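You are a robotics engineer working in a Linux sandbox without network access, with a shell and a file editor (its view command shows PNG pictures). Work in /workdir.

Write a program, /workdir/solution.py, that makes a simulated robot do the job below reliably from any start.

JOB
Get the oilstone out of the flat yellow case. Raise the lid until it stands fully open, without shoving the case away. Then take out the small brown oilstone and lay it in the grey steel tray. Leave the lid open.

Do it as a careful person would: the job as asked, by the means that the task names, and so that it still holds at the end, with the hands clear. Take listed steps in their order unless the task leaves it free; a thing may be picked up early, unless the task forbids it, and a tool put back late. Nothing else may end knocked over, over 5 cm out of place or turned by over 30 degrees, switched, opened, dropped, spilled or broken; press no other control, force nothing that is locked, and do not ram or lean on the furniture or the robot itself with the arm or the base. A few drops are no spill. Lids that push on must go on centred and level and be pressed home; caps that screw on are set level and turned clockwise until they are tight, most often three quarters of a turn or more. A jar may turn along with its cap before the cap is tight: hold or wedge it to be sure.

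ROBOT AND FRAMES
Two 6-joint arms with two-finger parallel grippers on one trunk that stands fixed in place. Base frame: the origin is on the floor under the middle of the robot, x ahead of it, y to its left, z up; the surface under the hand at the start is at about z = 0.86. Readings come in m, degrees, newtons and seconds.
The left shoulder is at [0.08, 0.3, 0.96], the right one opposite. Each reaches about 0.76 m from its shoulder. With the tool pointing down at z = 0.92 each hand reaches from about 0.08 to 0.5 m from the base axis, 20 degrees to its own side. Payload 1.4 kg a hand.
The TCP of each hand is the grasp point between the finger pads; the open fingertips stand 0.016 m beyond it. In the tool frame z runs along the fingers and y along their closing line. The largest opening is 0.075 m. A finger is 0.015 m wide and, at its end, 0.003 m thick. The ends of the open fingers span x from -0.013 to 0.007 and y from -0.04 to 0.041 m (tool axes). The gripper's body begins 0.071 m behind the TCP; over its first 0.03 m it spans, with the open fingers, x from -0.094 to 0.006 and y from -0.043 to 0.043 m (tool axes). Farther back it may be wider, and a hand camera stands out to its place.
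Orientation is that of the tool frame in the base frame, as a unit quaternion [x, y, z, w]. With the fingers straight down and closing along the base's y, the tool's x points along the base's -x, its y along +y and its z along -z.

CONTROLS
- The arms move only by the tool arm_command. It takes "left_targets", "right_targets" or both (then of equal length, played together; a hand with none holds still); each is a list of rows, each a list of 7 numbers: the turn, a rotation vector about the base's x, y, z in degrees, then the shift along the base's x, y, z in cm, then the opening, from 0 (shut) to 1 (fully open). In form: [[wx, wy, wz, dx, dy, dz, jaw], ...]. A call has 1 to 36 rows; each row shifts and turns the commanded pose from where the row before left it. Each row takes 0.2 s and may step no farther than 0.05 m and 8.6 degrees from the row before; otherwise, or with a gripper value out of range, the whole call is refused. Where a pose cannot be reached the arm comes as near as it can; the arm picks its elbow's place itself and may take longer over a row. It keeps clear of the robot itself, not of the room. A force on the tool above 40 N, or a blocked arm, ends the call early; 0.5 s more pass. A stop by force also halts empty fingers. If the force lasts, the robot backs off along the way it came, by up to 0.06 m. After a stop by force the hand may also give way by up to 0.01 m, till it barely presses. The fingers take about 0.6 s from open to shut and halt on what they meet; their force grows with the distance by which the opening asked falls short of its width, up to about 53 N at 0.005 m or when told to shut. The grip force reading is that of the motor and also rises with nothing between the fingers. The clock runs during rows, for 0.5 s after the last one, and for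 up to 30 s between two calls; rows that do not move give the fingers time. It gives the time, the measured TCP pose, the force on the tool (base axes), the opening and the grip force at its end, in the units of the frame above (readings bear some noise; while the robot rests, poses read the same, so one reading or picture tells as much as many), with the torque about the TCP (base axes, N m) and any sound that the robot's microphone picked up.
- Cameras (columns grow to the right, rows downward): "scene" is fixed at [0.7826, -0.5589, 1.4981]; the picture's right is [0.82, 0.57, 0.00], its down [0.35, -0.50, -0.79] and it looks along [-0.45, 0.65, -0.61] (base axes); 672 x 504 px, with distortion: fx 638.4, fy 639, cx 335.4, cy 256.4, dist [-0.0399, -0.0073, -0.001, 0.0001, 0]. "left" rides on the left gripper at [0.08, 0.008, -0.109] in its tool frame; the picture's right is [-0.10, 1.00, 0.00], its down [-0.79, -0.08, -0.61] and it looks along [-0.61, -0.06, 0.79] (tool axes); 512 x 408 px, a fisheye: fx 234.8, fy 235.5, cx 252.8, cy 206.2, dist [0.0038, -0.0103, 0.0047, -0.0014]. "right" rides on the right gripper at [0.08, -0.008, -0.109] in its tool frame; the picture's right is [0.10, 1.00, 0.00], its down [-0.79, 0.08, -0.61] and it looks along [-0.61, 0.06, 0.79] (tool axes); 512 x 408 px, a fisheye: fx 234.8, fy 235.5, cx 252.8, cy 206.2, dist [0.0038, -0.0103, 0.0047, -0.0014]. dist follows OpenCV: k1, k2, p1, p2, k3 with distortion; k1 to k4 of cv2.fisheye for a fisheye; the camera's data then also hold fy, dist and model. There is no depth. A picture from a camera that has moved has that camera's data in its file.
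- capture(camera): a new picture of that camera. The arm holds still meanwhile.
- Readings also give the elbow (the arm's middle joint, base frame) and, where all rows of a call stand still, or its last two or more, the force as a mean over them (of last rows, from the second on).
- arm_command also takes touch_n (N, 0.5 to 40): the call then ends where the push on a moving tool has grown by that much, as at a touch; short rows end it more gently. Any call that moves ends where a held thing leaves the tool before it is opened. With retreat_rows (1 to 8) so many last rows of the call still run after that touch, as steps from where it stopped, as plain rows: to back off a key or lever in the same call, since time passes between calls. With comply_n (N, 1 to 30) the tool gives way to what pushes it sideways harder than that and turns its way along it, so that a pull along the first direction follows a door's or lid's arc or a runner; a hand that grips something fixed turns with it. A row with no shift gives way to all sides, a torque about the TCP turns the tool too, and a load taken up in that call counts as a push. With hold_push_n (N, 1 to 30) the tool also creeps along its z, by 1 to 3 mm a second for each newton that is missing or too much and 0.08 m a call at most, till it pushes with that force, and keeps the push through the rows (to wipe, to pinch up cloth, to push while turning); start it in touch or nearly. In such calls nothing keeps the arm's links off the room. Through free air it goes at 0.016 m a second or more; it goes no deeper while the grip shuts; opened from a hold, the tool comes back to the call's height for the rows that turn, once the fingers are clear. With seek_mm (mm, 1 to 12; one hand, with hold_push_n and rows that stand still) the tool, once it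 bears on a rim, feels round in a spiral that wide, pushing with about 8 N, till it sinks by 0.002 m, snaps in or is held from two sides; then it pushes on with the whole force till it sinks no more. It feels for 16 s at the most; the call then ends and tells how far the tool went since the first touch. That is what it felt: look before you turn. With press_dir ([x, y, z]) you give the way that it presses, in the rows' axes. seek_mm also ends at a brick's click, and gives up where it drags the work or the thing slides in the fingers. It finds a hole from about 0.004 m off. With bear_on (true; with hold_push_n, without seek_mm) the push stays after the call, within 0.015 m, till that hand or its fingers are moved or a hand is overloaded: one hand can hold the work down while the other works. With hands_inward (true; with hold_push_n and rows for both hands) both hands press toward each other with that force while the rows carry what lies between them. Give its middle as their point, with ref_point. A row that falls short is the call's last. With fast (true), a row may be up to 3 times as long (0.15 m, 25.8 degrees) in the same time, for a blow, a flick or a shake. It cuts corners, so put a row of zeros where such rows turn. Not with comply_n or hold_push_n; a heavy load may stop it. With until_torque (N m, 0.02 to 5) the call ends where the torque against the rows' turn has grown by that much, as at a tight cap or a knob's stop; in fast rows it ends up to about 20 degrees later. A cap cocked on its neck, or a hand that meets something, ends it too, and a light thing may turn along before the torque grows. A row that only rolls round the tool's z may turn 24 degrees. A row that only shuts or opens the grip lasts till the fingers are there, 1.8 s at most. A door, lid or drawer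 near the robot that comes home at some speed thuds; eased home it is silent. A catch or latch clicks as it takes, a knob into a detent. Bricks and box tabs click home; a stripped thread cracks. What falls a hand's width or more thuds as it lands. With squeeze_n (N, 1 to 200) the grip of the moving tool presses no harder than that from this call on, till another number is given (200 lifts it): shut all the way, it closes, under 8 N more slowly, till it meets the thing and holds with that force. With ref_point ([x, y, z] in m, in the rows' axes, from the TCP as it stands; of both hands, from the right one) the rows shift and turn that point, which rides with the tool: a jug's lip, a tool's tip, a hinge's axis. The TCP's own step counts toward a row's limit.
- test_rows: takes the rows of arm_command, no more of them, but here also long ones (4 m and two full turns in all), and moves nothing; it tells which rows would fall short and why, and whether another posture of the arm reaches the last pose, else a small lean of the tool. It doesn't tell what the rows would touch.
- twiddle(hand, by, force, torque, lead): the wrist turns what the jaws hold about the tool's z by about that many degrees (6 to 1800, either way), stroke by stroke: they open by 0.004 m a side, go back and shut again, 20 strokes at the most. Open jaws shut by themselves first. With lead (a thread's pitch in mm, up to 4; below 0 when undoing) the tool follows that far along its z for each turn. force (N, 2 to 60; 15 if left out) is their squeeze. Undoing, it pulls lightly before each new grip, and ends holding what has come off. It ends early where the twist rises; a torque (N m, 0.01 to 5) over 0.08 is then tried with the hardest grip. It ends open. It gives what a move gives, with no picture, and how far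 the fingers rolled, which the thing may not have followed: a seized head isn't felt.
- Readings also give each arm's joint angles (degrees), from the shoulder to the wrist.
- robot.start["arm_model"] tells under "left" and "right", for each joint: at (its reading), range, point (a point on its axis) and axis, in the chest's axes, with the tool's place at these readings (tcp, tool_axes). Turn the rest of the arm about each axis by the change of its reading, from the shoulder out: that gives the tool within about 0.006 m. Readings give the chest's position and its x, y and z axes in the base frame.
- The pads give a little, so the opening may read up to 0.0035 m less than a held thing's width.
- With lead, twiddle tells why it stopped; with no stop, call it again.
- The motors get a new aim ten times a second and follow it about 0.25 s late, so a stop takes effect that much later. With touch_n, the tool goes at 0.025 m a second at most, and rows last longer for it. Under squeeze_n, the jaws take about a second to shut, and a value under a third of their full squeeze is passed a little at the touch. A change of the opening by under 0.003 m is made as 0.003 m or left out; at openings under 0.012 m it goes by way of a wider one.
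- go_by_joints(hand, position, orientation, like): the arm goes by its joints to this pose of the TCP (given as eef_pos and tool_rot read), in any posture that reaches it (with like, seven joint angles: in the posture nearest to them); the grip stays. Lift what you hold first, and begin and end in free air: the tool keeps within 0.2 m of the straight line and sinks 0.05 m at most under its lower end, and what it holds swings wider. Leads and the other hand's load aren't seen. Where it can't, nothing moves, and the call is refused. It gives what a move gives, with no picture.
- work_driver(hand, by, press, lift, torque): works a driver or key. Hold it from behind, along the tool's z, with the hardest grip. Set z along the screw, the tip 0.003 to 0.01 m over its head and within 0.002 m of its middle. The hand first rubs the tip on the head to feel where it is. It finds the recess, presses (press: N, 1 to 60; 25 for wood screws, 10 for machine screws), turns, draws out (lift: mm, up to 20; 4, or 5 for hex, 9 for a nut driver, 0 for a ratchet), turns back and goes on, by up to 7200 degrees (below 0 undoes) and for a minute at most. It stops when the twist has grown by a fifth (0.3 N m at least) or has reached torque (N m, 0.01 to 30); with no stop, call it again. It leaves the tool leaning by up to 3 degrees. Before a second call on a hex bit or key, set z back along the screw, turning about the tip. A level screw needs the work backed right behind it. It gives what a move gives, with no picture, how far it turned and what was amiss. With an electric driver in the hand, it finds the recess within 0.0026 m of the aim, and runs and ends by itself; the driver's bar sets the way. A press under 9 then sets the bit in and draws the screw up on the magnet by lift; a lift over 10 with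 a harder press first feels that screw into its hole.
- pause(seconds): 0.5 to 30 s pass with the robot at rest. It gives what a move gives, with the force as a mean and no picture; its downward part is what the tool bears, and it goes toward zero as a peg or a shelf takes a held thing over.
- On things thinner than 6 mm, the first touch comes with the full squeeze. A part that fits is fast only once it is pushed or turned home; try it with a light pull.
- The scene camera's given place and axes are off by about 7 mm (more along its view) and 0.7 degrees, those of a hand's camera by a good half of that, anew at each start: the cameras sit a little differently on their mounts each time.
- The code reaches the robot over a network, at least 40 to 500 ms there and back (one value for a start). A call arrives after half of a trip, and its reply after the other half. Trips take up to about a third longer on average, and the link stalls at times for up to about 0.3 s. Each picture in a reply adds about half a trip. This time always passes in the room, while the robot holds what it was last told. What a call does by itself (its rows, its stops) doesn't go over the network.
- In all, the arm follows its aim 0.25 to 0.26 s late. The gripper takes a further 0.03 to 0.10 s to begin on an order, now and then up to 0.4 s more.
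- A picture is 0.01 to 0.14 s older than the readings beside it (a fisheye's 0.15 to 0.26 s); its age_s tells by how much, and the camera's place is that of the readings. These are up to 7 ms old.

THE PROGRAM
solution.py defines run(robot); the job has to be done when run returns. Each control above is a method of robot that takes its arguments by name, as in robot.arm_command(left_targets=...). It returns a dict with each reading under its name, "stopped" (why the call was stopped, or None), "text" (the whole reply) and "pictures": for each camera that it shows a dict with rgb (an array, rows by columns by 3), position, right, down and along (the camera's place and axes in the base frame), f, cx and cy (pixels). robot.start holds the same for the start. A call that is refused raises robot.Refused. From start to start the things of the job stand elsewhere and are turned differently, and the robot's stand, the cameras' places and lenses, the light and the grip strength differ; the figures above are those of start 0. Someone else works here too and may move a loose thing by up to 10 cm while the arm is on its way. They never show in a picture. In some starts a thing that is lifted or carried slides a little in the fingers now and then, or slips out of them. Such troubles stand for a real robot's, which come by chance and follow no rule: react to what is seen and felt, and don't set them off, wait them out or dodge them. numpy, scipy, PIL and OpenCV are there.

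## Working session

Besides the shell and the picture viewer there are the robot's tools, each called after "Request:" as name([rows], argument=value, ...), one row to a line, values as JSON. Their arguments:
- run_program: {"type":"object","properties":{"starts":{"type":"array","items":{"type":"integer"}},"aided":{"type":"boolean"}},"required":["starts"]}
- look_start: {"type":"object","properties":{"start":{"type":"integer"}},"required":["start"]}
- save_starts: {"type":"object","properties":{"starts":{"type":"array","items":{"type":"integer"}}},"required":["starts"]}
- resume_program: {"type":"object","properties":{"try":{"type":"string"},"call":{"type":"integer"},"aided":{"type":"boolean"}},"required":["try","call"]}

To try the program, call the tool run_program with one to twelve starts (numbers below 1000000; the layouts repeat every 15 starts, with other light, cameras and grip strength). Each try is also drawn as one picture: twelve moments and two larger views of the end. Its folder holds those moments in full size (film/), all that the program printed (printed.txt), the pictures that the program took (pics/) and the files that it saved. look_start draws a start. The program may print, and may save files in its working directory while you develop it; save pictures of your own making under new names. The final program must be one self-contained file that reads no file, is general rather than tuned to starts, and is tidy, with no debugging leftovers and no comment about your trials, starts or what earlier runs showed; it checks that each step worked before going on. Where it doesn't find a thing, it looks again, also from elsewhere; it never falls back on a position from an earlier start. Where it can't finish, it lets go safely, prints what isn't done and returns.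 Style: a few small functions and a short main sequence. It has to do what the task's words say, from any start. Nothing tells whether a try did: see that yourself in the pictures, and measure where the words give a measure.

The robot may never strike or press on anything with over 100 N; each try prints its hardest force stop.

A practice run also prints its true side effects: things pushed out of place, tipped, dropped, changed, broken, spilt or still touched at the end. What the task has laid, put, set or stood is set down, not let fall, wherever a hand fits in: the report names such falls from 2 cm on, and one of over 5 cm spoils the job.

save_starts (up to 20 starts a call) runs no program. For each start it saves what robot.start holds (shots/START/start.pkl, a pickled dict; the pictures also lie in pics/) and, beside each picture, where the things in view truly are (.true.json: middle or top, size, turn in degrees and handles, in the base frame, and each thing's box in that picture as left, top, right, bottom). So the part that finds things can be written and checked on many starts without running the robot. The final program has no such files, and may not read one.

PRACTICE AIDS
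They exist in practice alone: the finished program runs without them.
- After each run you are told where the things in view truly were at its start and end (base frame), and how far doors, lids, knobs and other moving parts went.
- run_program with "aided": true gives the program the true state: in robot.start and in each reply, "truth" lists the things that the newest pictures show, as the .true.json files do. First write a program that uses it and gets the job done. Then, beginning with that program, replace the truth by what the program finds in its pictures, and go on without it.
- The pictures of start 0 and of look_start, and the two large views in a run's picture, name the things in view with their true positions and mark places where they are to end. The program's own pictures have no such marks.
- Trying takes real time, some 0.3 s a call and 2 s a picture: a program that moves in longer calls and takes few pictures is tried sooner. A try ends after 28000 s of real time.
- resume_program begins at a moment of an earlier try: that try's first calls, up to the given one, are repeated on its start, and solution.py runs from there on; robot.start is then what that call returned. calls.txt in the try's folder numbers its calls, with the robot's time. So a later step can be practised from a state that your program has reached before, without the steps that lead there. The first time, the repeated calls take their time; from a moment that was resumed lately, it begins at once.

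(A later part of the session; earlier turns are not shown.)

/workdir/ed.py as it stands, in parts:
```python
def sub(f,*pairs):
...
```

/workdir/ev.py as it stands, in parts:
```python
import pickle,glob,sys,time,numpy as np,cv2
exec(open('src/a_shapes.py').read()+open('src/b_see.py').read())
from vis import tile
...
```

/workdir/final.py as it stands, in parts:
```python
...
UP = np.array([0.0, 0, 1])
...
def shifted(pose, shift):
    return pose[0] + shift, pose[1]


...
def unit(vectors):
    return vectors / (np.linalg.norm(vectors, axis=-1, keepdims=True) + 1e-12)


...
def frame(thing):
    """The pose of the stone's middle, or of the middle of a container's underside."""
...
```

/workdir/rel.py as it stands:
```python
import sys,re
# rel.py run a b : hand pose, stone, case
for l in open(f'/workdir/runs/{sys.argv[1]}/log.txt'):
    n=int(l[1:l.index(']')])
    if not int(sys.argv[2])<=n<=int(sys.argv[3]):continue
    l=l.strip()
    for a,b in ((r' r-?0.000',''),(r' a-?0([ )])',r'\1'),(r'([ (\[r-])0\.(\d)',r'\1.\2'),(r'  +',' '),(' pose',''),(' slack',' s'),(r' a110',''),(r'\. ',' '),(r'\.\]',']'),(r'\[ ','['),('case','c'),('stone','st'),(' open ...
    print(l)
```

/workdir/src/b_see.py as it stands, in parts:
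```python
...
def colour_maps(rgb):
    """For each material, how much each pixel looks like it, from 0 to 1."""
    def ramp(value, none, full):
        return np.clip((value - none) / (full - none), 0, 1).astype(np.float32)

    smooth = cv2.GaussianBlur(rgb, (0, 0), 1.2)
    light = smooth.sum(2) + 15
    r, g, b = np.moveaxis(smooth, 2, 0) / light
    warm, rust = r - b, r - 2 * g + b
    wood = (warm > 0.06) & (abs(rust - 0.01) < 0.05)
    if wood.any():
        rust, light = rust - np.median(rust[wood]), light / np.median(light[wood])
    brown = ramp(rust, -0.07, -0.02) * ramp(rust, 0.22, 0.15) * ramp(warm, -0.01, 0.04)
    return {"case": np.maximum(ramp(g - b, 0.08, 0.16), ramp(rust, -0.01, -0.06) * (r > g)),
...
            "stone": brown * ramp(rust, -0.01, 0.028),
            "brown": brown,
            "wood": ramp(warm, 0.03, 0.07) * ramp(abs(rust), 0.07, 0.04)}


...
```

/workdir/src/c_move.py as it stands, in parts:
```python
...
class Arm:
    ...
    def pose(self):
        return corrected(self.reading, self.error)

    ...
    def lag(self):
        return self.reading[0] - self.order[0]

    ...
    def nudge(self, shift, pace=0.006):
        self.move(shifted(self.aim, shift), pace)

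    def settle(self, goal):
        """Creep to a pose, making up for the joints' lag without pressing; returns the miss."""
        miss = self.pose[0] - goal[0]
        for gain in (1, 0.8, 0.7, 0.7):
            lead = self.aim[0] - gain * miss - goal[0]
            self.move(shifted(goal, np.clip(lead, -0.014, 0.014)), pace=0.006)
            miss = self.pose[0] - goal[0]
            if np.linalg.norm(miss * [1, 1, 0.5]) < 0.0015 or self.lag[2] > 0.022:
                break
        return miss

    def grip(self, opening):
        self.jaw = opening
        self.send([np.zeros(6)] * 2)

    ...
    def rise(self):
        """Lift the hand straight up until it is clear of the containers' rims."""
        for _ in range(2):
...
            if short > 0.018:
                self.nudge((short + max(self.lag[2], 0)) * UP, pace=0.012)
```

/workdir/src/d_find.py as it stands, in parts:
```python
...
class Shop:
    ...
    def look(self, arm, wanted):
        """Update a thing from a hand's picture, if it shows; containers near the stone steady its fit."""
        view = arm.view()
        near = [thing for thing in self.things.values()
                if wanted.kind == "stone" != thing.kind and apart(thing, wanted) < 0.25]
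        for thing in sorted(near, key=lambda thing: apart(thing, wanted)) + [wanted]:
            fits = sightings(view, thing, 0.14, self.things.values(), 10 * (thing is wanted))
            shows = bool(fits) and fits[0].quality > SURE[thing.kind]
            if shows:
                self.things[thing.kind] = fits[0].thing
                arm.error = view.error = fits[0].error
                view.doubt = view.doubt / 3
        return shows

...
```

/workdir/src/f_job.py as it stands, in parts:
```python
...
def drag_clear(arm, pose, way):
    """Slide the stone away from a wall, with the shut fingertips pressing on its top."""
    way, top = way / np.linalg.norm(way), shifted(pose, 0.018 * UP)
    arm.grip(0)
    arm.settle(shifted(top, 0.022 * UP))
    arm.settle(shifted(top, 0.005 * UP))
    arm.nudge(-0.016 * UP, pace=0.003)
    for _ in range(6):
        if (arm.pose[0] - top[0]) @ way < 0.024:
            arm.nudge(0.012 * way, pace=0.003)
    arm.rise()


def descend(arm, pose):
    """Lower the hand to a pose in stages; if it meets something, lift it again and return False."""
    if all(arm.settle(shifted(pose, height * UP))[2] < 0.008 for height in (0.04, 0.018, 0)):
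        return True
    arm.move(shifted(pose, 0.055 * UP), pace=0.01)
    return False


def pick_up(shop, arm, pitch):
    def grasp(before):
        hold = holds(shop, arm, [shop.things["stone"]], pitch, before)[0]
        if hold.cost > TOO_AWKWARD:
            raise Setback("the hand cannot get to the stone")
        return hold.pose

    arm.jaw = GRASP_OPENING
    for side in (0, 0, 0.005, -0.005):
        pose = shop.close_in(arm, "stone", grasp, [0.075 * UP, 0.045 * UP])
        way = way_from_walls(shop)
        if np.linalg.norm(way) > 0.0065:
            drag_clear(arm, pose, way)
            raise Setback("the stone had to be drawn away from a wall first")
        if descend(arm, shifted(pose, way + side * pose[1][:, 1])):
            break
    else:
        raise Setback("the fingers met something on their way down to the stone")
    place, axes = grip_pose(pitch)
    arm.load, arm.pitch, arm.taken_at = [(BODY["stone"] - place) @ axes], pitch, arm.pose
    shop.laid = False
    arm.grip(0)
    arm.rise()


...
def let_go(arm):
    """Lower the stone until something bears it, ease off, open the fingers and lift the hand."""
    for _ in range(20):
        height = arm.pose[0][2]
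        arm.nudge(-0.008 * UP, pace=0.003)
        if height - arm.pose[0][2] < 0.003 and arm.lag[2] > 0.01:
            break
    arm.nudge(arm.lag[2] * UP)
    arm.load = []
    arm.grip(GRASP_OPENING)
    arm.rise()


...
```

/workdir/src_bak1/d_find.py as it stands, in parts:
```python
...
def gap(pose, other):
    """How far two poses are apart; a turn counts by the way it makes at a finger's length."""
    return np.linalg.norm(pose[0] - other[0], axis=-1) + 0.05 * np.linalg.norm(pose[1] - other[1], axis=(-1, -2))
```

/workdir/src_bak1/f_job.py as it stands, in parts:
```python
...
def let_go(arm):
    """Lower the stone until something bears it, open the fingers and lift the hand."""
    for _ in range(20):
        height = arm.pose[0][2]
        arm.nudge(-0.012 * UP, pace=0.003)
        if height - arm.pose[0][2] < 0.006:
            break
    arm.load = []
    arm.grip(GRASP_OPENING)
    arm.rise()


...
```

```bash
cd /workdir && python - <<'E'
from ed import sub
sub('b_see.py',
('    brown = ramp(','    return {"case"'),'''    brown = ramp(rust, -0.07, -0.02) * ramp(rust, 0.22, 0.15) * ramp(warm, -0.01, 0.04)
    stone = brown * ramp(rust, -0.01, 0.028)
''',
('            "stone": brown *','            "wood"'),'''            "stone": stone,
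            "brown": (brown + stone) / 2,
''')
sub('d_find.py',
('            shows = bool(fits)','            if shows'),
'''            unmoved = bool(fits) and gap(frame(fits[0].thing), frame(thing)) < 0.015
            shows = bool(fits) and fits[0].quality > SURE[thing.kind] - 0.12 * unmoved
''')
sub('c_move.py','    def grip(self, opening):','''    def bear_down(self, push):
        """Lower the hand until something holds it up, then leave its aim a push below it."""
        for _ in range(20):
            height = self.pose[0][2]
            self.nudge(-0.008 * UP, pace=0.003)
            if height - self.pose[0][2] < 0.003 and self.lag[2] > 0.01:
                break
        self.nudge((self.lag[2] - push) * UP)

    def grip(self, opening):''',
'for gain in (1, 0.8, 0.7, 0.7):','for gain in (0.9, 0.7, 0.6, 0.6):')
sub('f_job.py',
('    way, top = way /','def descend'),'''    arm.grip(0)
    arm.settle(shifted(pose, 0.03 * UP))
    arm.bear_down(0.019)
    for _ in range(8):
        if (arm.pose[0] - pose[0]) @ way < 0.024:
            arm.nudge(0.01 * way, pace=0.003)
    arm.rise()


''',
'''> 0.0065:
            drag_clear(arm, pose, way)''','''> 0.0075:
            drag_clear(arm, pose, unit(way))''',
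('''    """Lower the stone until something bears it, ease''','    arm.load = []\n    arm.grip(GRASP'),'''    """Lower the stone until something bears it, open the fingers and lift the hand."""
    arm.bear_down(0)
''')
E
./build.sh dev; python summ.py '012*' | cut -c1-900 | sed 's/tone is not where it was/NW/g; s/n away from a wall first//g'; python rel.py 012_start13 70 98 | sed 's/ c(.470 -.150 0)//' | cut -c1-120
```

```text
891 final.py
012_start1 lid |pick r0 |drag r ![61] |pick r22 |drag r ![76] |pick r41 |drag r ![94] |pick r0 ![112]e does not stay in place |pick r41 |drag r ![128] |pick r41 |drag r ![144] |pick r30 [157]off8 rel(r64 a9) |pick l41 [182]off2 rel(r4 a89) || lag lid 14 case 0/0 [108, 107] t0.71#92 c0.66#8 s0.43#51
012_start3 lid |pick r41 [48]off1 rel(r64 a7) |pick l22 ![82]NW |pick l22 ![93]NW |pick l22 ![104]NW |pick l22 rel(r4 a3) || lag lid 12 case 0/6 [108, 110] t0.69#75 c0.60#8 s0.37#62
012_start4 lid |pick r36 [51]off2 rel(r62 a1) |pick l36 ![67]NW |pick l36 ![78]NW |pick l36 ![89]NW |pick l36 ![100]NW |pick l36 ![111]NW |pick l36 ![122]NW |pick l36 ![133]NW |pick l36 [151]off4 rel(r4 a90) || lag lid 15 case 0/0 [112, 110] t0.66#111 c0.62#8 s0.33#74
012_start8 lid |pick r36 [47]off3 rel(r65 a7) |pick r30 ![74]e does not stay in place |pick r30 ![83]NW |pick r30 [96]off2 rel(r1 a87) |pick l30 [123]off4 rel(r4 a90) || lag lid 15 case 0/0 [108, 109] t0.69#60 c0.64#8 s0.38#41
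012_start12 lid |pick r36 [51]off7 rel(r61 a2) |pick r36 [73]off4 rel(r4 a89) || lag lid 13 case 0/0 [107, 108] t0.73#31 c0.63#8 s0.68#30
012_start13 lid |pick r41 [53]off5 slid13 rel(r48 a22) |pick l12 [84]off12 slid-23 rel(r6 a10) || lag lid 13 case 0/0 [108, 107] t0.83#3 c0.63#8 s0.50#23
012_start14 lid |pick r41 |drag r ![56] |pick r12 [72]off7 slid11 rel(r55 a20) |pick r12 [97]off2 slid-18 rel(r2 a5) |pick l30 [125]off7 rel(r4 a2) || lag lid 15 case 0/0 [108, 108] t0.65#47 c0.58#8 s0.57#15
[70] l 2 [.555 .179 .092] [-20 41 61] lag [-1 -3 3] s 4.6 .0479 st(.554 .183 -119 a29 r.004)
[71] see#22 tray(.515 .126 83) true tray(.512 .113 -93) err [3.4 -.4 -3.4] [.61, .61]
[71] see#23 st(.562 .191 55 a30) true st(.554 .183 -119 a29 r.004) err [-.4 -.2 -3.3] [.5, .5, .45, .43, .3]
[72] l 2 [.556 .184 .073] [-19 39 61] lag [-0 -1 -5] s 6.2 .0479 st(.554 .183 -119 a29 r.004)
[73] l 2 [.554 .184 .079] [-19 39 61] lag [-1 0 -7] s 4.5 .0479 st(.554 .183 -119 a29 r.004)
[74] l 1 [.555 .183 .089] [-19 39 61] lag [-1 0 1] s 3.4 .0479 st(.554 .183 -119 a29 r.004)
[75] l 1 [.556 .183 .086] [-19 39 61] lag [-0 0 3] s 4.5 .0479 st(.554 .183 -119 a29 r.004)
[76] l 5 [.556 .183 .053] [-18 39 61] lag [1 1 -4] s 10.5 .0479 st(.554 .183 -119 a29 r.004)
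[77] l 1 [.555 .183 .054] [-18 39 61] lag [1 1 -9] s 9.6 .0479 st(.554 .183 -119 a29 r.004)
[78] l 1 [.555 .182 .063] [-18 39 61] lag [0 0 -4] s 8.5 .0479 st(.554 .183 -119 a29 r.004)
[79] l 1 [.556 .183 .062] [-19 39 61] lag [1 1 -4] s 9.0 .0479 st(.554 .183 -119 a29 r.004)
[80] l 4 [.558 .181 .045] [-20 39 61] lag [4 -1 -1] s 13.3 .0479 st(.554 .183 -119 a29 r.004)
[81] l 1 [.558 .181 .044] [-20 39 62] lag [6 -2 0] s 15.3 .0479 st(.554 .183 -119 a29 r.004)
[82] l 1 [.558 .182 .044] [-21 39 62] lag [8 -2 1] s 16.8 .0483 st(.554 .183 -119 a29 r.004)
[83] l 1 [.558 .18 .043] [-21 39 62] lag [10 -4 2] s 18.2 .0483 st(.553 .183 -119 a29 r.004)
[84] l 2 [.557 .182 .048] [-22 39 62] lag [10 -3 7] s 18.2 .0243 st(.555 .173 -118 a41 r.007)
[85] l 7 [.546 .186 .102] [-19 39 61] lag [-2 1 -13] s 4.5 .0243 st(.543 .177 -121 a40 r.061)
[85] >> set_down left
[86] l 25 [.513 .131 .121] [-14 -10 -76] lag [-2 -2 -11] s 4.5 .0243 st(.509 .140 86 a13 r.103)
[87] see#24 tray(.500 .109 85) true tray(.502 .115 -91) err [9.4 -.6 -2.4] [.84, .84, .49]
[88] l 10 [.517 .133 .089] [-8 -11 -76] lag [-2 -2 1] s 2.1 .0243 st(.513 .143 88 a10 r.065)
[89] l 2 [.517 .134 .08 ] [-7 -11 -75] lag [-2 -2 1] s 2.5 .0243 st(.513 .144 88 a9 r.056)
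[90] l 8 [.517 .134 .03 ] [-6 -11 -75] lag [-2 -1 -3] s 15.0 .0243 st(.513 .144 89 a9 r.006)
[91] l 1 [.517 .134 .03 ] [-6 -11 -75] lag [-2 -1 -7] s 14.1 .0243 st(.513 .144 89 a9 r.006)
[92] l 1 [.518 .134 .035] [-6 -11 -75] lag [-1 -2 -5] s 13.2 .0243 st(.514 .144 89 a9 r.011)
[92] >> let_go left
[93] l 3 [.518 .133 .031] [-7 -11 -75] lag [-1 -2 -2] s 15.2 .0243 st(.515 .144 89 a9 r.006)
[94] l 3 [.518 .133 .03 ] [-7 -11 -75] lag [-1 -2 5] s 16.9 .0243 st(.515 .144 89 a9 r.006)
[95] l 3 [.518 .134 .03 ] [-7 -11 -75] lag [-1 -2 13] s 18.4 .0243 st(.514 .144 88 a10 r.006)
[96] l 3 [.517 .134 .03 ] [-7 -11 -75] lag [-2 -2 1] s 15.8 .0243 st(.514 .144 89 a10 r.006)
[97] l 2 [.519 .133 .032] [-7 -11 -75] lag [-0 -2 2] s 15.8 .0475 st(.511 .142 85 r.004)
[98] l 8 [.52 .135 .11 ] [-11 -11 -76] lag [1 -0 -5] s 4.4 .0475 st(.511 .142 85 r.004)
```

```bash
cd /workdir && cat build.sh && wc -l src/*.py && cat src/a_shapes.py src/b_see.py
```

```text
#!/bin/bash
cd /workdir; cat src/[a-f]_*.py > final.py
if [ "$1" = dev ]; then cat final.py src/z_dev.py $2 > solution.py; else cp final.py solution.py; fi
python -c "import ast;ast.parse(open('solution.py').read())"; wc -l final.py
  179 src/a_shapes.py
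  212 src/b_see.py
  152 src/c_move.py
   86 src/d_find.py
   79 src/e_plan.py
  183 src/f_job.py
   21 src/y_drop.py
   62 src/z_dev.py
  974 total
"""Open the yellow case and lay the oilstone in the grey steel tray.

Things are found by fitting their outlines to the pictures; the same fit tells how far a hand
truly is from its readings. A finger pad lifts the lid by its lip. The stone goes straight to
the tray if one arm reaches both, and otherwise by way of a bare spot on the bench.
Lengths are in metres and angles in degrees. A pose is a position and a rotation matrix.
"""
from collections import namedtuple
from itertools import islice, product

import cv2
import numpy as np
from scipy.spatial.transform import Rotation

BENCH = 0.86
FLOOR = 0.004                                # the bottom of the case or tray, over the bench
SIZE = {"case": (0.12, 0.17, 0.035), "tray": (0.2, 0.13, 0.04), "stone": (0.1, 0.025, 0.022)}
WALL = 0.003
HINGE = np.array([0.064, 0, 0.0364])         # in the case's frame, whose x runs from lip to hinge
LID_OPEN = 110
JAW, FINGERTIP = 0.075, 0.016
GRASP_OPENING = 0.048
PITCHES = (0, 12, 22, 30, 36, 41)            # of the hand, about the line between its pads
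TOO_AWKWARD = 60                             # the cost beyond which a hold is not tried
SURE = {"case": 0.48, "tray": 0.48, "stone": 0.42}          # the quality that a sighting needs
UP = np.array([0.0, 0, 1])
DOWN = np.diag([-1.0, 1, -1])                # the tool with its fingers straight down

# angle: how far the case's lid is open, or how steeply the stone leans; rise: its lowest point
Thing = namedtuple("Thing", "kind x y yaw angle rise", defaults=(0.0, 0.0))
# quality: the share of the outline that lies on an edge; size: its length; error: the camera's
Sighting = namedtuple("Sighting", "quality size thing error")
# a way to hold the stone where it rests: how awkward it is, and the hand's pose
Hold = namedtuple("Hold", "cost pose stone")


class Setback(Exception):
    """A step did not go as planned."""


# ---------------------------------------------------------------- shapes

def turn(axis, degrees):
    """The rotation matrix about a named axis, or a stack of them."""
    vector = np.multiply.outer(np.radians(degrees), np.eye(3)["xyz".index(axis)])
    return Rotation.from_rotvec(vector).as_matrix()


def carried(pose, points):
    """Points of a frame in base coordinates, for one pose of that frame or a stack of poses."""
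    return pose[0][..., None, :] + points @ np.swapaxes(pose[1], -1, -2)


def corrected(pose, error):
    """A pose, raised by an error's first number and tilted about x and y by the other two."""
    tilt = Rotation.from_rotvec([error[1], error[2], 0], degrees=True).as_matrix()
    return pose[0] + error[0] * UP, tilt @ pose[1]


def shifted(pose, shift):
    return pose[0] + shift, pose[1]


def apart(one, other):
    return np.hypot(one.x - other.x, one.y - other.y)


def gap(pose, other):
    """How far two poses are apart; a turn counts by the way it makes at a finger's length."""
    return (np.linalg.norm(pose[0] - other[0], axis=-1)
            + 0.05 * np.linalg.norm(pose[1] - other[1], axis=(-1, -2)))


def unit(vectors):
    return vectors / (np.linalg.norm(vectors, axis=-1, keepdims=True) + 1e-12)


def block(xs, ys, zs):
    return np.array(list(product(xs, ys, zs)), float)


def frame(thing):
    """The pose of the stone's middle, or of the middle of a container's underside."""
    place, axes = np.array([thing.x, thing.y, BENCH + thing.rise]), turn("z", thing.yaw)
    if thing.kind == "stone":
        axes = axes @ turn("y", -thing.angle)
        place[2] += abs(axes[2]) @ SIZE["stone"] / 2
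    return place, axes


def lid_frame(case):
    place, axes = frame(case)
    return place + axes @ HINGE, axes @ turn("y", case.angle)


def rounded_body(kind, radius):
    length, width, height = SIZE[kind]
    corner = [(length / 2 - radius * (1 - np.cos(a)), width / 2 - radius * (1 - np.sin(a)))
              for a in np.radians([0, 45, 90])]
    return np.vstack([block((-x, x), (-y, y), (0, height)) for x, y in corner])


BODY = {"case": rounded_body("case", 0.0075), "tray": rounded_body("tray", 0.0075),
        "stone": block((-1, 1), (-1, 1), (-1, 1)) * SIZE["stone"] / 2}
LID = [block((-0.122, -0.004), (-0.085, 0.085), (0, 0.0104)),            # the slab
       block((-0.135, -0.12), (-0.025, 0.025), (0.002, 0.0045))]         # its lip


def convex_parts(thing):
    parts = [carried(frame(thing), BODY[thing.kind])]
    if thing.kind == "case":
        parts += [carried(lid_frame(thing), part) for part in LID]
    return parts


def margin(stone, container):
    """How far the stone is inside a container's walls; below zero, it is not wholly inside."""
    place, axes = frame(container)
    corners = (convex_parts(stone)[0] - place) @ axes
    return (np.divide(SIZE[container.kind], 2) - WALL - abs(corners))[:, :2].min()


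def obstacles(things):
    """The containers' walls and the lid, as boxes: (pose, low corner, high corner)."""
    boxes = []
    for thing in things:
        if thing.kind == "stone":
            continue
        high = np.multiply(SIZE[thing.kind], (0.5, 0.5, 1))
        place, axes = frame(thing)
        for facing in (axes, axes @ turn("z", 180)):
            boxes.append(((place, facing), np.array([high[0] - WALL, -high[1], 0]), high))
            boxes.append(((place, facing), np.array([-high[0], high[1] - WALL, 0]), high))
        if thing.kind == "case":
            boxes += [(lid_frame(thing), part.min(0), part.max(0)) for part in LID]
    return boxes


def clearance(points, boxes):
    """The least distance from a set of points (or each of a stack of sets) to the boxes."""
    least = np.full(points.shape[:-2], np.inf)
    for (place, axes), low, high in boxes:
        local = (points - place) @ axes
        outside = np.maximum(np.maximum(low - local, local - high), 0)
        least = np.minimum(least, np.sqrt((outside ** 2).sum(-1).min(-1)))
    return least


def hidden(eye, points, boxes):
    """Which points lie behind one of the boxes, as seen from the eye."""
    behind = np.zeros(len(points), bool)
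    for (place, axes), low, high in boxes:
        origin, ray = (eye - place) @ axes, (points - eye) @ axes + 1e-12
        a, b = (low - 0.002 - origin) / ray, (high + 0.002 - origin) / ray
        enter, leave = np.minimum(a, b).max(1), np.maximum(a, b).min(1)
        behind |= (enter < leave) & (enter < 1) & (leave > 0)
    return behind


def hand_parts(opening):
    """Points on the two wedge-shaped fingers and on the gripper's body, in the tool frame."""
    sections = [(FINGERTIP, -0.006, 0.004, 0.0025), (0.008, -0.014, 0.006, 0.0035),
                (0, -0.023, 0.007, 0.0045), (-0.008, -0.033, 0.007, 0.006),
                (-0.018, -0.046, 0.007, 0.008), (-0.03, -0.061, 0.007, 0.012),
                (-0.043, -0.077, 0.008, 0.017), (-0.056, -0.094, 0.008, 0.022),
                (-0.071, -0.094, 0.008, 0.022)]                  # z, least x, most x, thickness
    finger = np.vstack([block(np.linspace(back, front, 3), (opening / 2, opening / 2 + thick), [z])
                        for z, back, front, thick in sections])
    body = block((-0.094, -0.044, 0.006), (-0.043, 0, 0.043), (-0.062, -0.1))
    return [finger, finger * [1, -1, 1], body]


def hand_points(opening):
    """Points all over the hand: first on the fingers, then on the body, the wrist and the camera."""
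    body = block(np.linspace(-0.094, 0.006, 5), np.linspace(-0.043, 0.043, 4), (-0.062, -0.1))
    wrist = block((-0.08, -0.044, -0.008), (-0.036, 0, 0.036), (-0.135, -0.17))
    camera = block((0.065, 0.08, 0.095), (-0.022, 0, 0.022), (-0.095, -0.125))
    return [np.vstack(hand_parts(opening)[:2]), np.vstack([body, wrist, camera])]

# ---------------------------------------------------------------- seeing

def sample(image, pixels):
    """The image at these pixel positions (a table of them); NaN outside it."""
    pixels = pixels.astype(np.float32)
    return cv2.remap(image, pixels[..., 0], pixels[..., 1], cv2.INTER_LINEAR,
                     borderValue=(np.nan,) * 3)


def colour_maps(rgb):
    """For each material, how much each pixel looks like it, from 0 to 1."""
    def ramp(value, none, full):
        return np.clip((value - none) / (full - none), 0, 1).astype(np.float32)

    smooth = cv2.GaussianBlur(rgb, (0, 0), 1.2)
    light = smooth.sum(2) + 15
    r, g, b = np.moveaxis(smooth, 2, 0) / light
    warm, rust = r - b, r - 2 * g + b
    wood = (warm > 0.06) & (abs(rust - 0.01) < 0.05)
    if wood.any():
        rust, light = rust - np.median(rust[wood]), light / np.median(light[wood])
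    brown = ramp(rust, -0.07, -0.02) * ramp(rust, 0.22, 0.15) * ramp(warm, -0.01, 0.04)
    stone = brown * ramp(rust, -0.01, 0.028)
    return {"case": np.maximum(ramp(g - b, 0.08, 0.16), ramp(rust, -0.01, -0.06) * (r > g)),
            "tray": ramp(warm, 0.07, -0.03) * ramp(rust, -0.09, -0.05) * (1 - 0.6 * ramp(light, 0.8, 2.2)),
            "stone": stone,
            "brown": (brown + stone) / 2,
            "wood": ramp(warm, 0.03, 0.07) * ramp(abs(rust), 0.07, 0.04)}


class View:
    """A picture. Its camera may be off by an error: a rise, and two tilts about the pivot."""

    def __init__(self, picture, pivot, doubt, error=(0, 0, 0), covered=()):
        self.picture, self.pivot, self.doubt = picture, np.array(pivot), np.array(doubt)
        self.error = np.array(error, float)
        self.rgb = np.asarray(picture["rgb"], np.float32)
        blind = np.zeros(self.rgb.shape[:2], np.uint8)
        if len(covered):
            blind[:] = 1
            cv2.circle(blind, (round(picture["cx"]), round(picture["cy"])), blind.shape[1] // 2, 0, -1)
            for part in covered:
                cv2.fillConvexPoly(blind, cv2.convexHull(self.project(part, (0, 0, 0)).astype(np.int32)), 1)
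            gripper = self.rgb[-100:, blind.shape[1] // 2 - 50:][:, :100].mean((0, 1)) + 3
            self.rgb = self.rgb * gripper.mean() / gripper      # the gripper is a neutral grey
        blind = cv2.dilate(blind, np.ones((11, 11), np.uint8)) > 0
        self.maps = {name: np.where(blind, np.float32(np.nan), likeness)
                     for name, likeness in colour_maps(self.rgb).items()}

    def camera(self, error=None):
        place, tilt = corrected((self.pivot, np.eye(3)), self.error if error is None else error)
        axes = np.array([self.picture[name] for name in ("right", "down", "along")]).T
        return place + tilt @ (self.picture["position"] - self.pivot), tilt @ axes

    def project(self, points, error=None):
        eye, axes = self.camera(error)
        x, y, z = np.moveaxis((points - eye) @ axes, -1, 0)
        lens = self.picture
        k = lens.get("dist", np.zeros(5))
        if lens.get("model") == "fisheye":
            radius = np.hypot(x, y) + 1e-12
            angle = np.arctan2(radius, z)
            scale = angle * np.polyval([*k[3::-1], 1], np.minimum(angle, 1.4) ** 2) / radius
            u, v = x * scale, y * scale
        else:
            x, y = x / np.maximum(z, 0.01), y / np.maximum(z, 0.01)
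            r2 = np.minimum(x * x + y * y, 1)
            scale = np.polyval([k[4], k[1], k[0], 1], r2) + 2 * (k[2] * y + k[3] * x)
            u, v = x * scale + k[3] * r2, y * scale + k[2] * r2
        return np.stack([lens["f"] * u + lens["cx"], lens.get("fy", lens["f"]) * v + lens["cy"]], -1)


def search(view, kind, around, radius, boxes):
    """The likeliest places of a thing: where its footprint, but not the surround, has its colour."""
    length, width, height = SIZE[kind]
    cell, levels = (0.003, (0.6, 1)) if kind == "stone" else (0.005, (0.1, 1))
    ticks = np.arange(-radius - length, radius + length, cell)
    dx, dy = np.meshgrid(ticks, ticks)
    ground = np.dstack([around[0] + dx, around[1] + dy, np.full_like(dx, BENCH)])
    above = np.min([sample(view.maps[kind], view.project(ground + level * height * UP))
                    for level in levels], 0)
    unseen = hidden(view.camera()[0], ground.reshape(-1, 3) + height * UP, boxes)
    above[np.isnan(above) | unseen.reshape(above.shape)] = 0.35
    reach = round(0.75 * length / cell)
    kernel_y, kernel_x = np.mgrid[-reach:reach + 1, -reach:reach + 1] * cell
    yaws, scores = np.arange(-90, 90, 6.0), []
    for yaw in yaws:
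        local = abs(np.dstack([kernel_x, kernel_y]) @ turn("z", yaw)[:2, :2])
        beyond = (local - [length / 2, width / 2]).max(2)
        inside, ring = beyond < 0, (beyond > cell) & (beyond < 5 * cell)
        scores.append(cv2.filter2D(above, -1, inside / inside.sum() - 0.8 * ring / ring.sum()))
    score, best_yaw = np.max(scores, 0), yaws[np.argmax(scores, 0)]
    score[np.hypot(dx, dy) > radius] = 0
    places = []
    while len(places) < 3 and score.max() > 0.25:
        peak = np.unravel_index(score.argmax(), score.shape)
        places.append(Thing(kind, *ground[peak][:2], best_yaw[peak]))
        score[np.hypot(dx - dx[peak], dy - dy[peak]) < length / 2] = 0
    return places


def outline(view, thing, error, boxes):
    """Samples of a thing's visible outline: weights on its vertices, pixels, outward normals."""
    parts = convex_parts(thing)
    vertices, (eye, axes) = np.vstack(parts), view.camera(error)
    ahead = unit(vertices.mean(0) - eye)
    across = unit(np.cross(axes[:, 1], ahead))
    facing = np.array([across, np.cross(ahead, across), ahead])

    def flatten(points):
        local = (points - eye) @ facing.T
        return np.float32(view.picture["f"] * local[:, :2] / np.maximum(local[:, 2:], 1e-3))

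    flat, corners, pure = flatten(vertices), view.project(vertices, error), np.eye(len(vertices))
    starts = np.cumsum([0] + [len(part) for part in parts])
    hulls = [a + cv2.convexHull(flat[a:b], returnPoints=False).ravel()
             for a, b in zip(starts, starts[1:])]
    weights, ways = [np.zeros((0, len(vertices)))], [np.zeros((0, 3))]
    for hull in hulls:
        for i, j in zip(hull, np.roll(hull, -1)):
            count = min(round(np.linalg.norm(corners[i] - corners[j]) / 3), 40)
            mixes = pure[i] + np.outer((np.arange(count) + 0.5) / max(count, 1), pure[j] - pure[i])
            outward = unit(flat[j] - flat[i])[::-1] * [1, -1]
            bare = [all(cv2.pointPolygonTest(flat[other], (spot + far * outward).tolist(), False) < 0
                        for other in hulls if other is not hull for far in (0, 4))
                    for spot in flatten(mixes @ vertices)]
            weights.append(mixes[bare])
            ways.append(np.tile(vertices[j] - vertices[i], (sum(bare), 1)))
    weights, ways = np.vstack(weights), np.vstack(ways)
    points = weights @ vertices
    pixels = view.project(points, error)
    normals = unit(view.project(points + 1e-3 * ways, error) - pixels)[:, ::-1] * [1, -1]
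    pixels[hidden(eye, points, boxes)] = -1000
    return weights, pixels, normals


def find_edges(view, colour, pixels, normals, reach):
    """How far along each normal a colour ends, and how sharply (NaN: out of sight)."""
    if not len(pixels):
        return np.zeros(0), np.zeros(0)
    steps = np.arange(-reach - 6, reach + 6.1, 0.5)
    profile = sample(view.maps[colour], pixels[:, None] + steps[:, None] * normals[:, None])
    inside = np.linspace(0.4, 1, 12) / 8.4
    drop = np.lib.stride_tricks.sliding_window_view(profile, 25, axis=1) @ np.r_[inside, 0, -inside[::-1]]
    steps = steps[12:-12]
    best = (np.nan_to_num(drop) - 0.1 * abs(steps) / reach).argmax(1)
    offset, sharpness = steps[best], drop[np.arange(len(best)), best]
    # The edge proper lies where the colour is half way between that inside and that outside.
    across = offset[:, None] + np.arange(-3, 3.1, 0.5)
    colours = np.nan_to_num(sample(view.rgb, pixels[:, None] + across[..., None] * normals[:, None]))
    outer = colours[:, -3:].mean(1, keepdims=True)
    contrast = colours[:, :3].mean(1, keepdims=True) - outer
    power = (contrast ** 2).sum(2)
    share = np.clip(((colours - outer) * contrast).sum(2) / (power + 1), 0, 1)
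    return offset + (share.sum(1) / 2 - 3.25) * (power[:, 0] > 200), sharpness


def fit(view, guess, boxes, swing):
    """Fit a thing's outline to the picture, and the camera's error with it."""
    colour = "brown" if guess.rise else guess.kind           # in a container, only the stone is brown
    start = np.r_[view.error, guess[1:]]
    doubt = np.r_[view.doubt, 0.04, 0.04, 20, swing * (guess.angle != 0), 0]

    def unpack(change):
        state = start + doubt * change
        return Thing(guess.kind, *state[3:]), state[:3]

    def misses(change):
        thing, error = unpack(change)
        points = weights @ np.vstack(convex_parts(thing))
        return ((view.project(points, error) - pixels) * normals).sum(1) - offsets

    change, eye = np.zeros(len(start)), np.eye(len(start))
    for reach in (26, 16, 10, 6, 4, 3):
        weights, pixels, normals = outline(view, *unpack(change), boxes)
        offsets, sharpness = find_edges(view, colour, pixels, normals, reach)
        miss = misses(change)
        slopes = np.array([(misses(change + 1e-3 * e) - miss) / 1e-3 for e in eye])
        for _ in range(6):
            trusted = slopes * (sharpness > 0.2) / (1 + (4 * miss / reach) ** 2) / reach ** 2 * 4
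            step = -np.linalg.solve(trusted @ slopes.T + eye, trusted @ miss + change)
            change, miss = change + step, miss + step @ slopes
    on_edge = (sharpness > 0.2) * np.exp(-(miss / 2) ** 2)
    size = np.where(np.isfinite(sharpness), 1, 0.2).sum() + 12
    return Sighting(on_edge.sum() / size, size, *unpack(change))


def guesses(view, last, radius, others, swing):
    """Poses to start fitting from: the thing's last one and the likeliest places around it."""
    places = search(view, last.kind, last[1:3], radius, obstacles(others))
    if last.kind == "case":
        places += [place._replace(yaw=place.yaw % 180 - 90) for place in places]
        places = [place._replace(angle=last.angle) for place in places]
        places += [last._replace(angle=angle) for angle in (0, 50, 70, 90, LID_OPEN) if swing]
    if last.kind == "stone":
        places = [place._replace(angle=angle, rise=FLOOR * any(margin(place, o) > -0.012 for o in others))
                  for place in places + [last] for angle in (0, -30, 30)]
    return places + [last]


def sightings(view, last, radius, things, swing=10):
    """Fits of a thing, the best supported first. Swing is the doubt about its angle."""
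    others = [thing for thing in things if thing.kind != last.kind]
    boxes = obstacles(others)
    underside = block(np.linspace(-0.05, 0.05, 21), (-0.012, 0.012), [-0.011])
    fits = [fit(view, guess, boxes, swing) for guess in guesses(view, last, radius, others, swing)]
    if last.kind == "stone":                 # it can only lean if a rim props it up
        fits = [seen for seen in fits if not seen.thing.angle or abs(seen.thing.angle) > 15
                and clearance(carried(frame(seen.thing), underside), boxes) < 0.008]
    return sorted(fits, key=lambda seen: (0.4 - seen.quality) * seen.size + 8 * bool(seen.thing.angle)
                  + 200 * np.clip(gap(frame(seen.thing), frame(last)), 0.03, 0.08))
```

```bash
cd /workdir && cat src/c_move.py src/d_find.py
```

```text
# ---------------------------------------------------------------- moving

def tool(heading, pitch, roll=0):
    """The tool's axes, its fingers pitched from straight down toward a heading."""
    return turn("z", heading) @ turn("y", -pitch) @ turn("z", roll) @ DOWN


class Arm:
    """One arm. Poses are true ones, as far as known: readings corrected by the hand's error."""

    def __init__(self, robot, side):
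        self.robot, self.side = robot, side
        self.base = np.array([0.06, 0.3 if side == "left" else -0.3, 0.96])
        self.error, self.jaw = np.zeros(3), JAW
        self.load = []                       # a held stone's corners, in the tool frame
        self.pitch = self.taken_at = None    # how and where it was gripped
        self.read(robot.start)
        self.order = self.reading

    def read(self, reply):
        self.reading = (np.array(reply[f"{self.side}_eef_pos"]),
                        Rotation.from_quat(reply[f"{self.side}_tool_rot"]).as_matrix())
        self.opening = reply[f"{self.side}_opening"]

    @property
    def pose(self):
        return corrected(self.reading, self.error)

    @property
    def aim(self):
        return corrected(self.order, self.error)

    @property
    def lag(self):
        return self.reading[0] - self.order[0]

    def view(self):
        picture = self.robot.capture(camera=self.side)["pictures"][self.side]
        covered = [carried(self.reading, part) for part in hand_parts(self.opening) + self.load]
        return View(picture, self.reading[0], (0.01, 3, 3), self.error, covered)

    def bearing(self, place):
        """The distance and heading of a place, or of a stack of places, from the arm's base."""
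        x, y = (np.array(place)[..., :2] - self.base[:2]).T
        return np.hypot(x, y), np.degrees(np.arctan2(y, x))

    def wrist_angles(self, place, axes):
        """The tool's inward pitch, sideways lean and roll in the arm's plane through a place."""
        local = turn("z", -self.bearing(place)[1]) @ axes @ DOWN
        return Rotation.from_matrix(local).as_euler("YXZ", degrees=True)

    def slack(self, poses):
        """About how many degrees the tightest joint has left at each pose."""
        places, axes = corrected(poses, -self.error)
        wrist = places - axes @ [0.044, 0, 0.1663]
        pitch, lean, roll = self.wrist_angles(wrist, axes).T
        out = self.bearing(wrist)[0] - 0.02 + 0.074 * np.sin(np.radians(pitch))
        up = wrist[..., 2] - self.base[2] + 0.074 * np.cos(np.radians(pitch))
        stretch = np.hypot(out, up) / 0.5163
        forearm = np.degrees(np.arctan2(up, out) - 1.025 * np.arccos(np.minimum(stretch, 1)))
        return np.min([11.75 - pitch - forearm, 88 - abs(lean), 118 - abs(roll), 300 * (1 - stretch)], 0)

    def path(self, goal, pace, detour):
        """Poses up to the goal, bowed toward the robot, and pitched outward where reach needs it."""
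        start, end = [np.r_[pose[0], self.wrist_angles(*pose)] for pose in (self.aim, goal)]
        count = int(max(np.linalg.norm((end - start)[:3]) / pace, np.linalg.norm((end - start)[3:]) / 6))
        shares = np.linspace(0, 1, count + 2)[1:, None]
        places, angles = np.hsplit(start + shares * (end - start), 2)
        places[:, :1] -= detour * np.sin(np.pi * shares)
        for _ in range(25):
            local = Rotation.from_euler("YXZ", angles, degrees=True).as_matrix()
            axes = turn("z", self.bearing(places)[1]) @ local @ DOWN
            angles[self.slack((places, axes)) < 1.5, 0] -= 1
        return places, axes

    def move(self, goal, pace=0.025, boxes=()):
        """Go to a pose, a pace a row, by the straightest path that keeps clear of the boxes."""
        points = np.vstack(hand_points(self.opening) + self.load)
        paths = [self.path(goal, pace, detour) for detour in (0, 0.02, 0.04, 0.07) if boxes or not detour]
        path = max(paths, key=lambda poses: min(clearance(carried(poses, points), boxes).min(), 0.025))
        rows = []
        for place, axes in zip(*corrected(path, -self.error)):
            swing = Rotation.from_matrix(axes @ self.order[1].T).as_rotvec(degrees=True)
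            shift = 100 * (place - self.order[0])
            parts = int(max(np.linalg.norm(swing) / 8, np.linalg.norm(shift) / 4)) + 1
            rows += [np.r_[swing, shift] / parts] * parts
            self.order = place, axes
        for first in range(0, len(rows), 36):
            self.send(rows[first:first + 36])

    def send(self, rows):
        targets = [[*map(float, row), float(self.jaw / JAW)] for row in rows]
        reply = self.robot.arm_command(**{f"{self.side}_targets": targets})
        self.read(reply)
        short = reply["stopped"] or "out of reach" in reply["text"]
        if short:
            self.order = self.reading
        if self.load and not 0.015 < self.opening < 0.035:
            self.load = []
            raise Setback("the stone is not between the fingers")
        if short:
            raise Setback(f"the {self.side} arm fell short ({reply['stopped'] or 'out of reach'})")

    def nudge(self, shift, pace=0.006):
        self.move(shifted(self.aim, shift), pace)

    def settle(self, goal):
        """Creep to a pose, making up for the joints' lag without pressing; returns the miss."""
        miss = self.pose[0] - goal[0]
        for gain in (0.9, 0.7, 0.6, 0.6):
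            lead = self.aim[0] - gain * miss - goal[0]
            self.move(shifted(goal, np.clip(lead, -0.014, 0.014)), pace=0.006)
            miss = self.pose[0] - goal[0]
            if np.linalg.norm(miss * [1, 1, 0.5]) < 0.0015 or self.lag[2] > 0.022:
                break
        return miss

    def bear_down(self, push):
        """Lower the hand until something holds it up, then leave its aim a push below it."""
        for _ in range(20):
            height = self.pose[0][2]
            self.nudge(-0.008 * UP, pace=0.003)
            if height - self.pose[0][2] < 0.003 and self.lag[2] > 0.01:
                break
        self.nudge((self.lag[2] - push) * UP)

    def grip(self, opening):
        self.jaw = opening
        self.send([np.zeros(6)] * 2)

    def sideways(self, case):
        """The tool's axes toward the case's lip, with one finger above the other."""
        return tool(case.yaw, 62, 90 if self.bearing(case[1:3])[1] > case.yaw else -90)

    def watch(self, thing, boxes):
        """Hold the hand where its camera overlooks a thing; turned sideways, it sees the lid too."""
        distance, heading = self.bearing(thing[1:3])
        out = np.clip(distance - 0.05, 0.25, 0.52)
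        pose = self.base + turn("z", heading) @ [out, 0, BENCH + 0.14 - self.base[2]], tool(heading, 25)
        if thing.kind == "case":
            pose = carried(frame(thing), np.array([-0.09, 0, 0.14]))[0], self.sideways(thing)
        self.jaw = 0 if self.load else JAW
        self.move(pose, boxes=boxes)

    def rise(self):
        """Lift the hand straight up until it is clear of the containers' rims."""
        for _ in range(2):
            short = BENCH + 0.115 - self.pose[0][2]
            if short > 0.018:
                self.nudge((short + max(self.lag[2], 0)) * UP, pace=0.012)


# ---------------------------------------------------------------- finding

class Shop:
    """The robot and what it has seen."""

    def __init__(self, robot):
        self.robot, self.things, self.overviews = robot, {}, []
        self.arms = [Arm(robot, "left"), Arm(robot, "right")]
        self.laid = False                    # whether the stone was set down where it lies

    @property
    def boxes(self):
        return obstacles(self.things.values())

    def nearest_arm(self, thing):
        return min(self.arms, key=lambda arm: (not arm.load, arm.bearing(thing[1:3])[0]))

    def park(self, but=None, inward=15):
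        """Draw the hands back and up, where they overlook the bench."""
        for arm in self.arms:
            rest = arm.base + [0.24, 0, 0.12], tool(-inward * np.sign(arm.base[1]), 35)
            if arm is not but and not arm.load and gap(rest, arm.pose) > 0.03:
                arm.rise()
                arm.move(rest, boxes=self.boxes)

    def look(self, arm, wanted):
        """Update a thing from a hand's picture, if it shows; containers near the stone steady its fit."""
        view = arm.view()
        near = [thing for thing in self.things.values()
                if wanted.kind == "stone" != thing.kind and apart(thing, wanted) < 0.25]
        for thing in sorted(near, key=lambda thing: apart(thing, wanted)) + [wanted]:
            fits = sightings(view, thing, 0.14, self.things.values(), 10 * (thing is wanted))
            unmoved = bool(fits) and gap(frame(fits[0].thing), frame(thing)) < 0.015
            shows = bool(fits) and fits[0].quality > SURE[thing.kind] - 0.12 * unmoved
            if shows:
                self.things[thing.kind] = fits[0].thing
                arm.error = view.error = fits[0].error
                view.doubt = view.doubt / 3
        return shows

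    def inspect(self, thing):
        """Look at a thing from close by; returns whether it is there."""
        arm = self.nearest_arm(thing)
        self.park(but=arm)
        arm.rise()
        arm.watch(thing, self.boxes)
        return self.look(arm, thing)

    def likely_places(self, kind):
        """Where all the cameras together suggest that a thing lies within reach, best first."""
        scene = self.robot.capture(camera="scene")["pictures"]["scene"]
        views = [View(scene, scene["position"], (0.006, 0.5, 0.5))] + [arm.view() for arm in self.arms]
        self.overviews += views
        last = self.things.get(kind, Thing(kind, 0, 0, 0))._replace(x=0.4, y=0)
        found = [seen for view in views for seen in sightings(view, last, 0.45, self.things.values())
                 if seen.quality > 0.3 and any(arm.bearing(seen.thing[1:3])[0] < 0.7 for arm in self.arms)]
        while found:
            best = max(found, key=lambda seen: seen.quality ** 3 + sum(
                other.quality ** 3 for other in found if apart(seen.thing, other.thing) < 0.06))
            found = [seen for seen in found if apart(seen.thing, best.thing) >= 0.06]
            yield best.thing

    def find(self, kind):
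        """Find a thing: where it last was, or else anywhere on the bench."""
        if kind in self.things and self.inspect(self.things[kind]):
            return self.things[kind]
        for inward in (15, 45, -15):
            self.park(inward=inward)
            if any(map(self.inspect, islice(self.likely_places(kind), 3))):
                return self.things[kind]
        raise Setback(f"the {kind} was not found")

    def close_in(self, arm, kind, goal, offsets):
        """Hover at each offset from a goal and look; start over if the goal's thing has moved."""
        aim, stage = goal(None), 0
        for _ in range(8):
            arm.move(shifted(aim, offsets[stage]), boxes=self.boxes)
            if not self.look(arm, self.things[kind]):
                raise Setback(f"the {kind} is not where it was")
            before, aim = aim, goal(aim)
            stage = stage + 1 if gap(before, aim) < 0.02 else 0
            if stage == len(offsets):
                return aim
        raise Setback(f"the {kind} does not stay in place")
```

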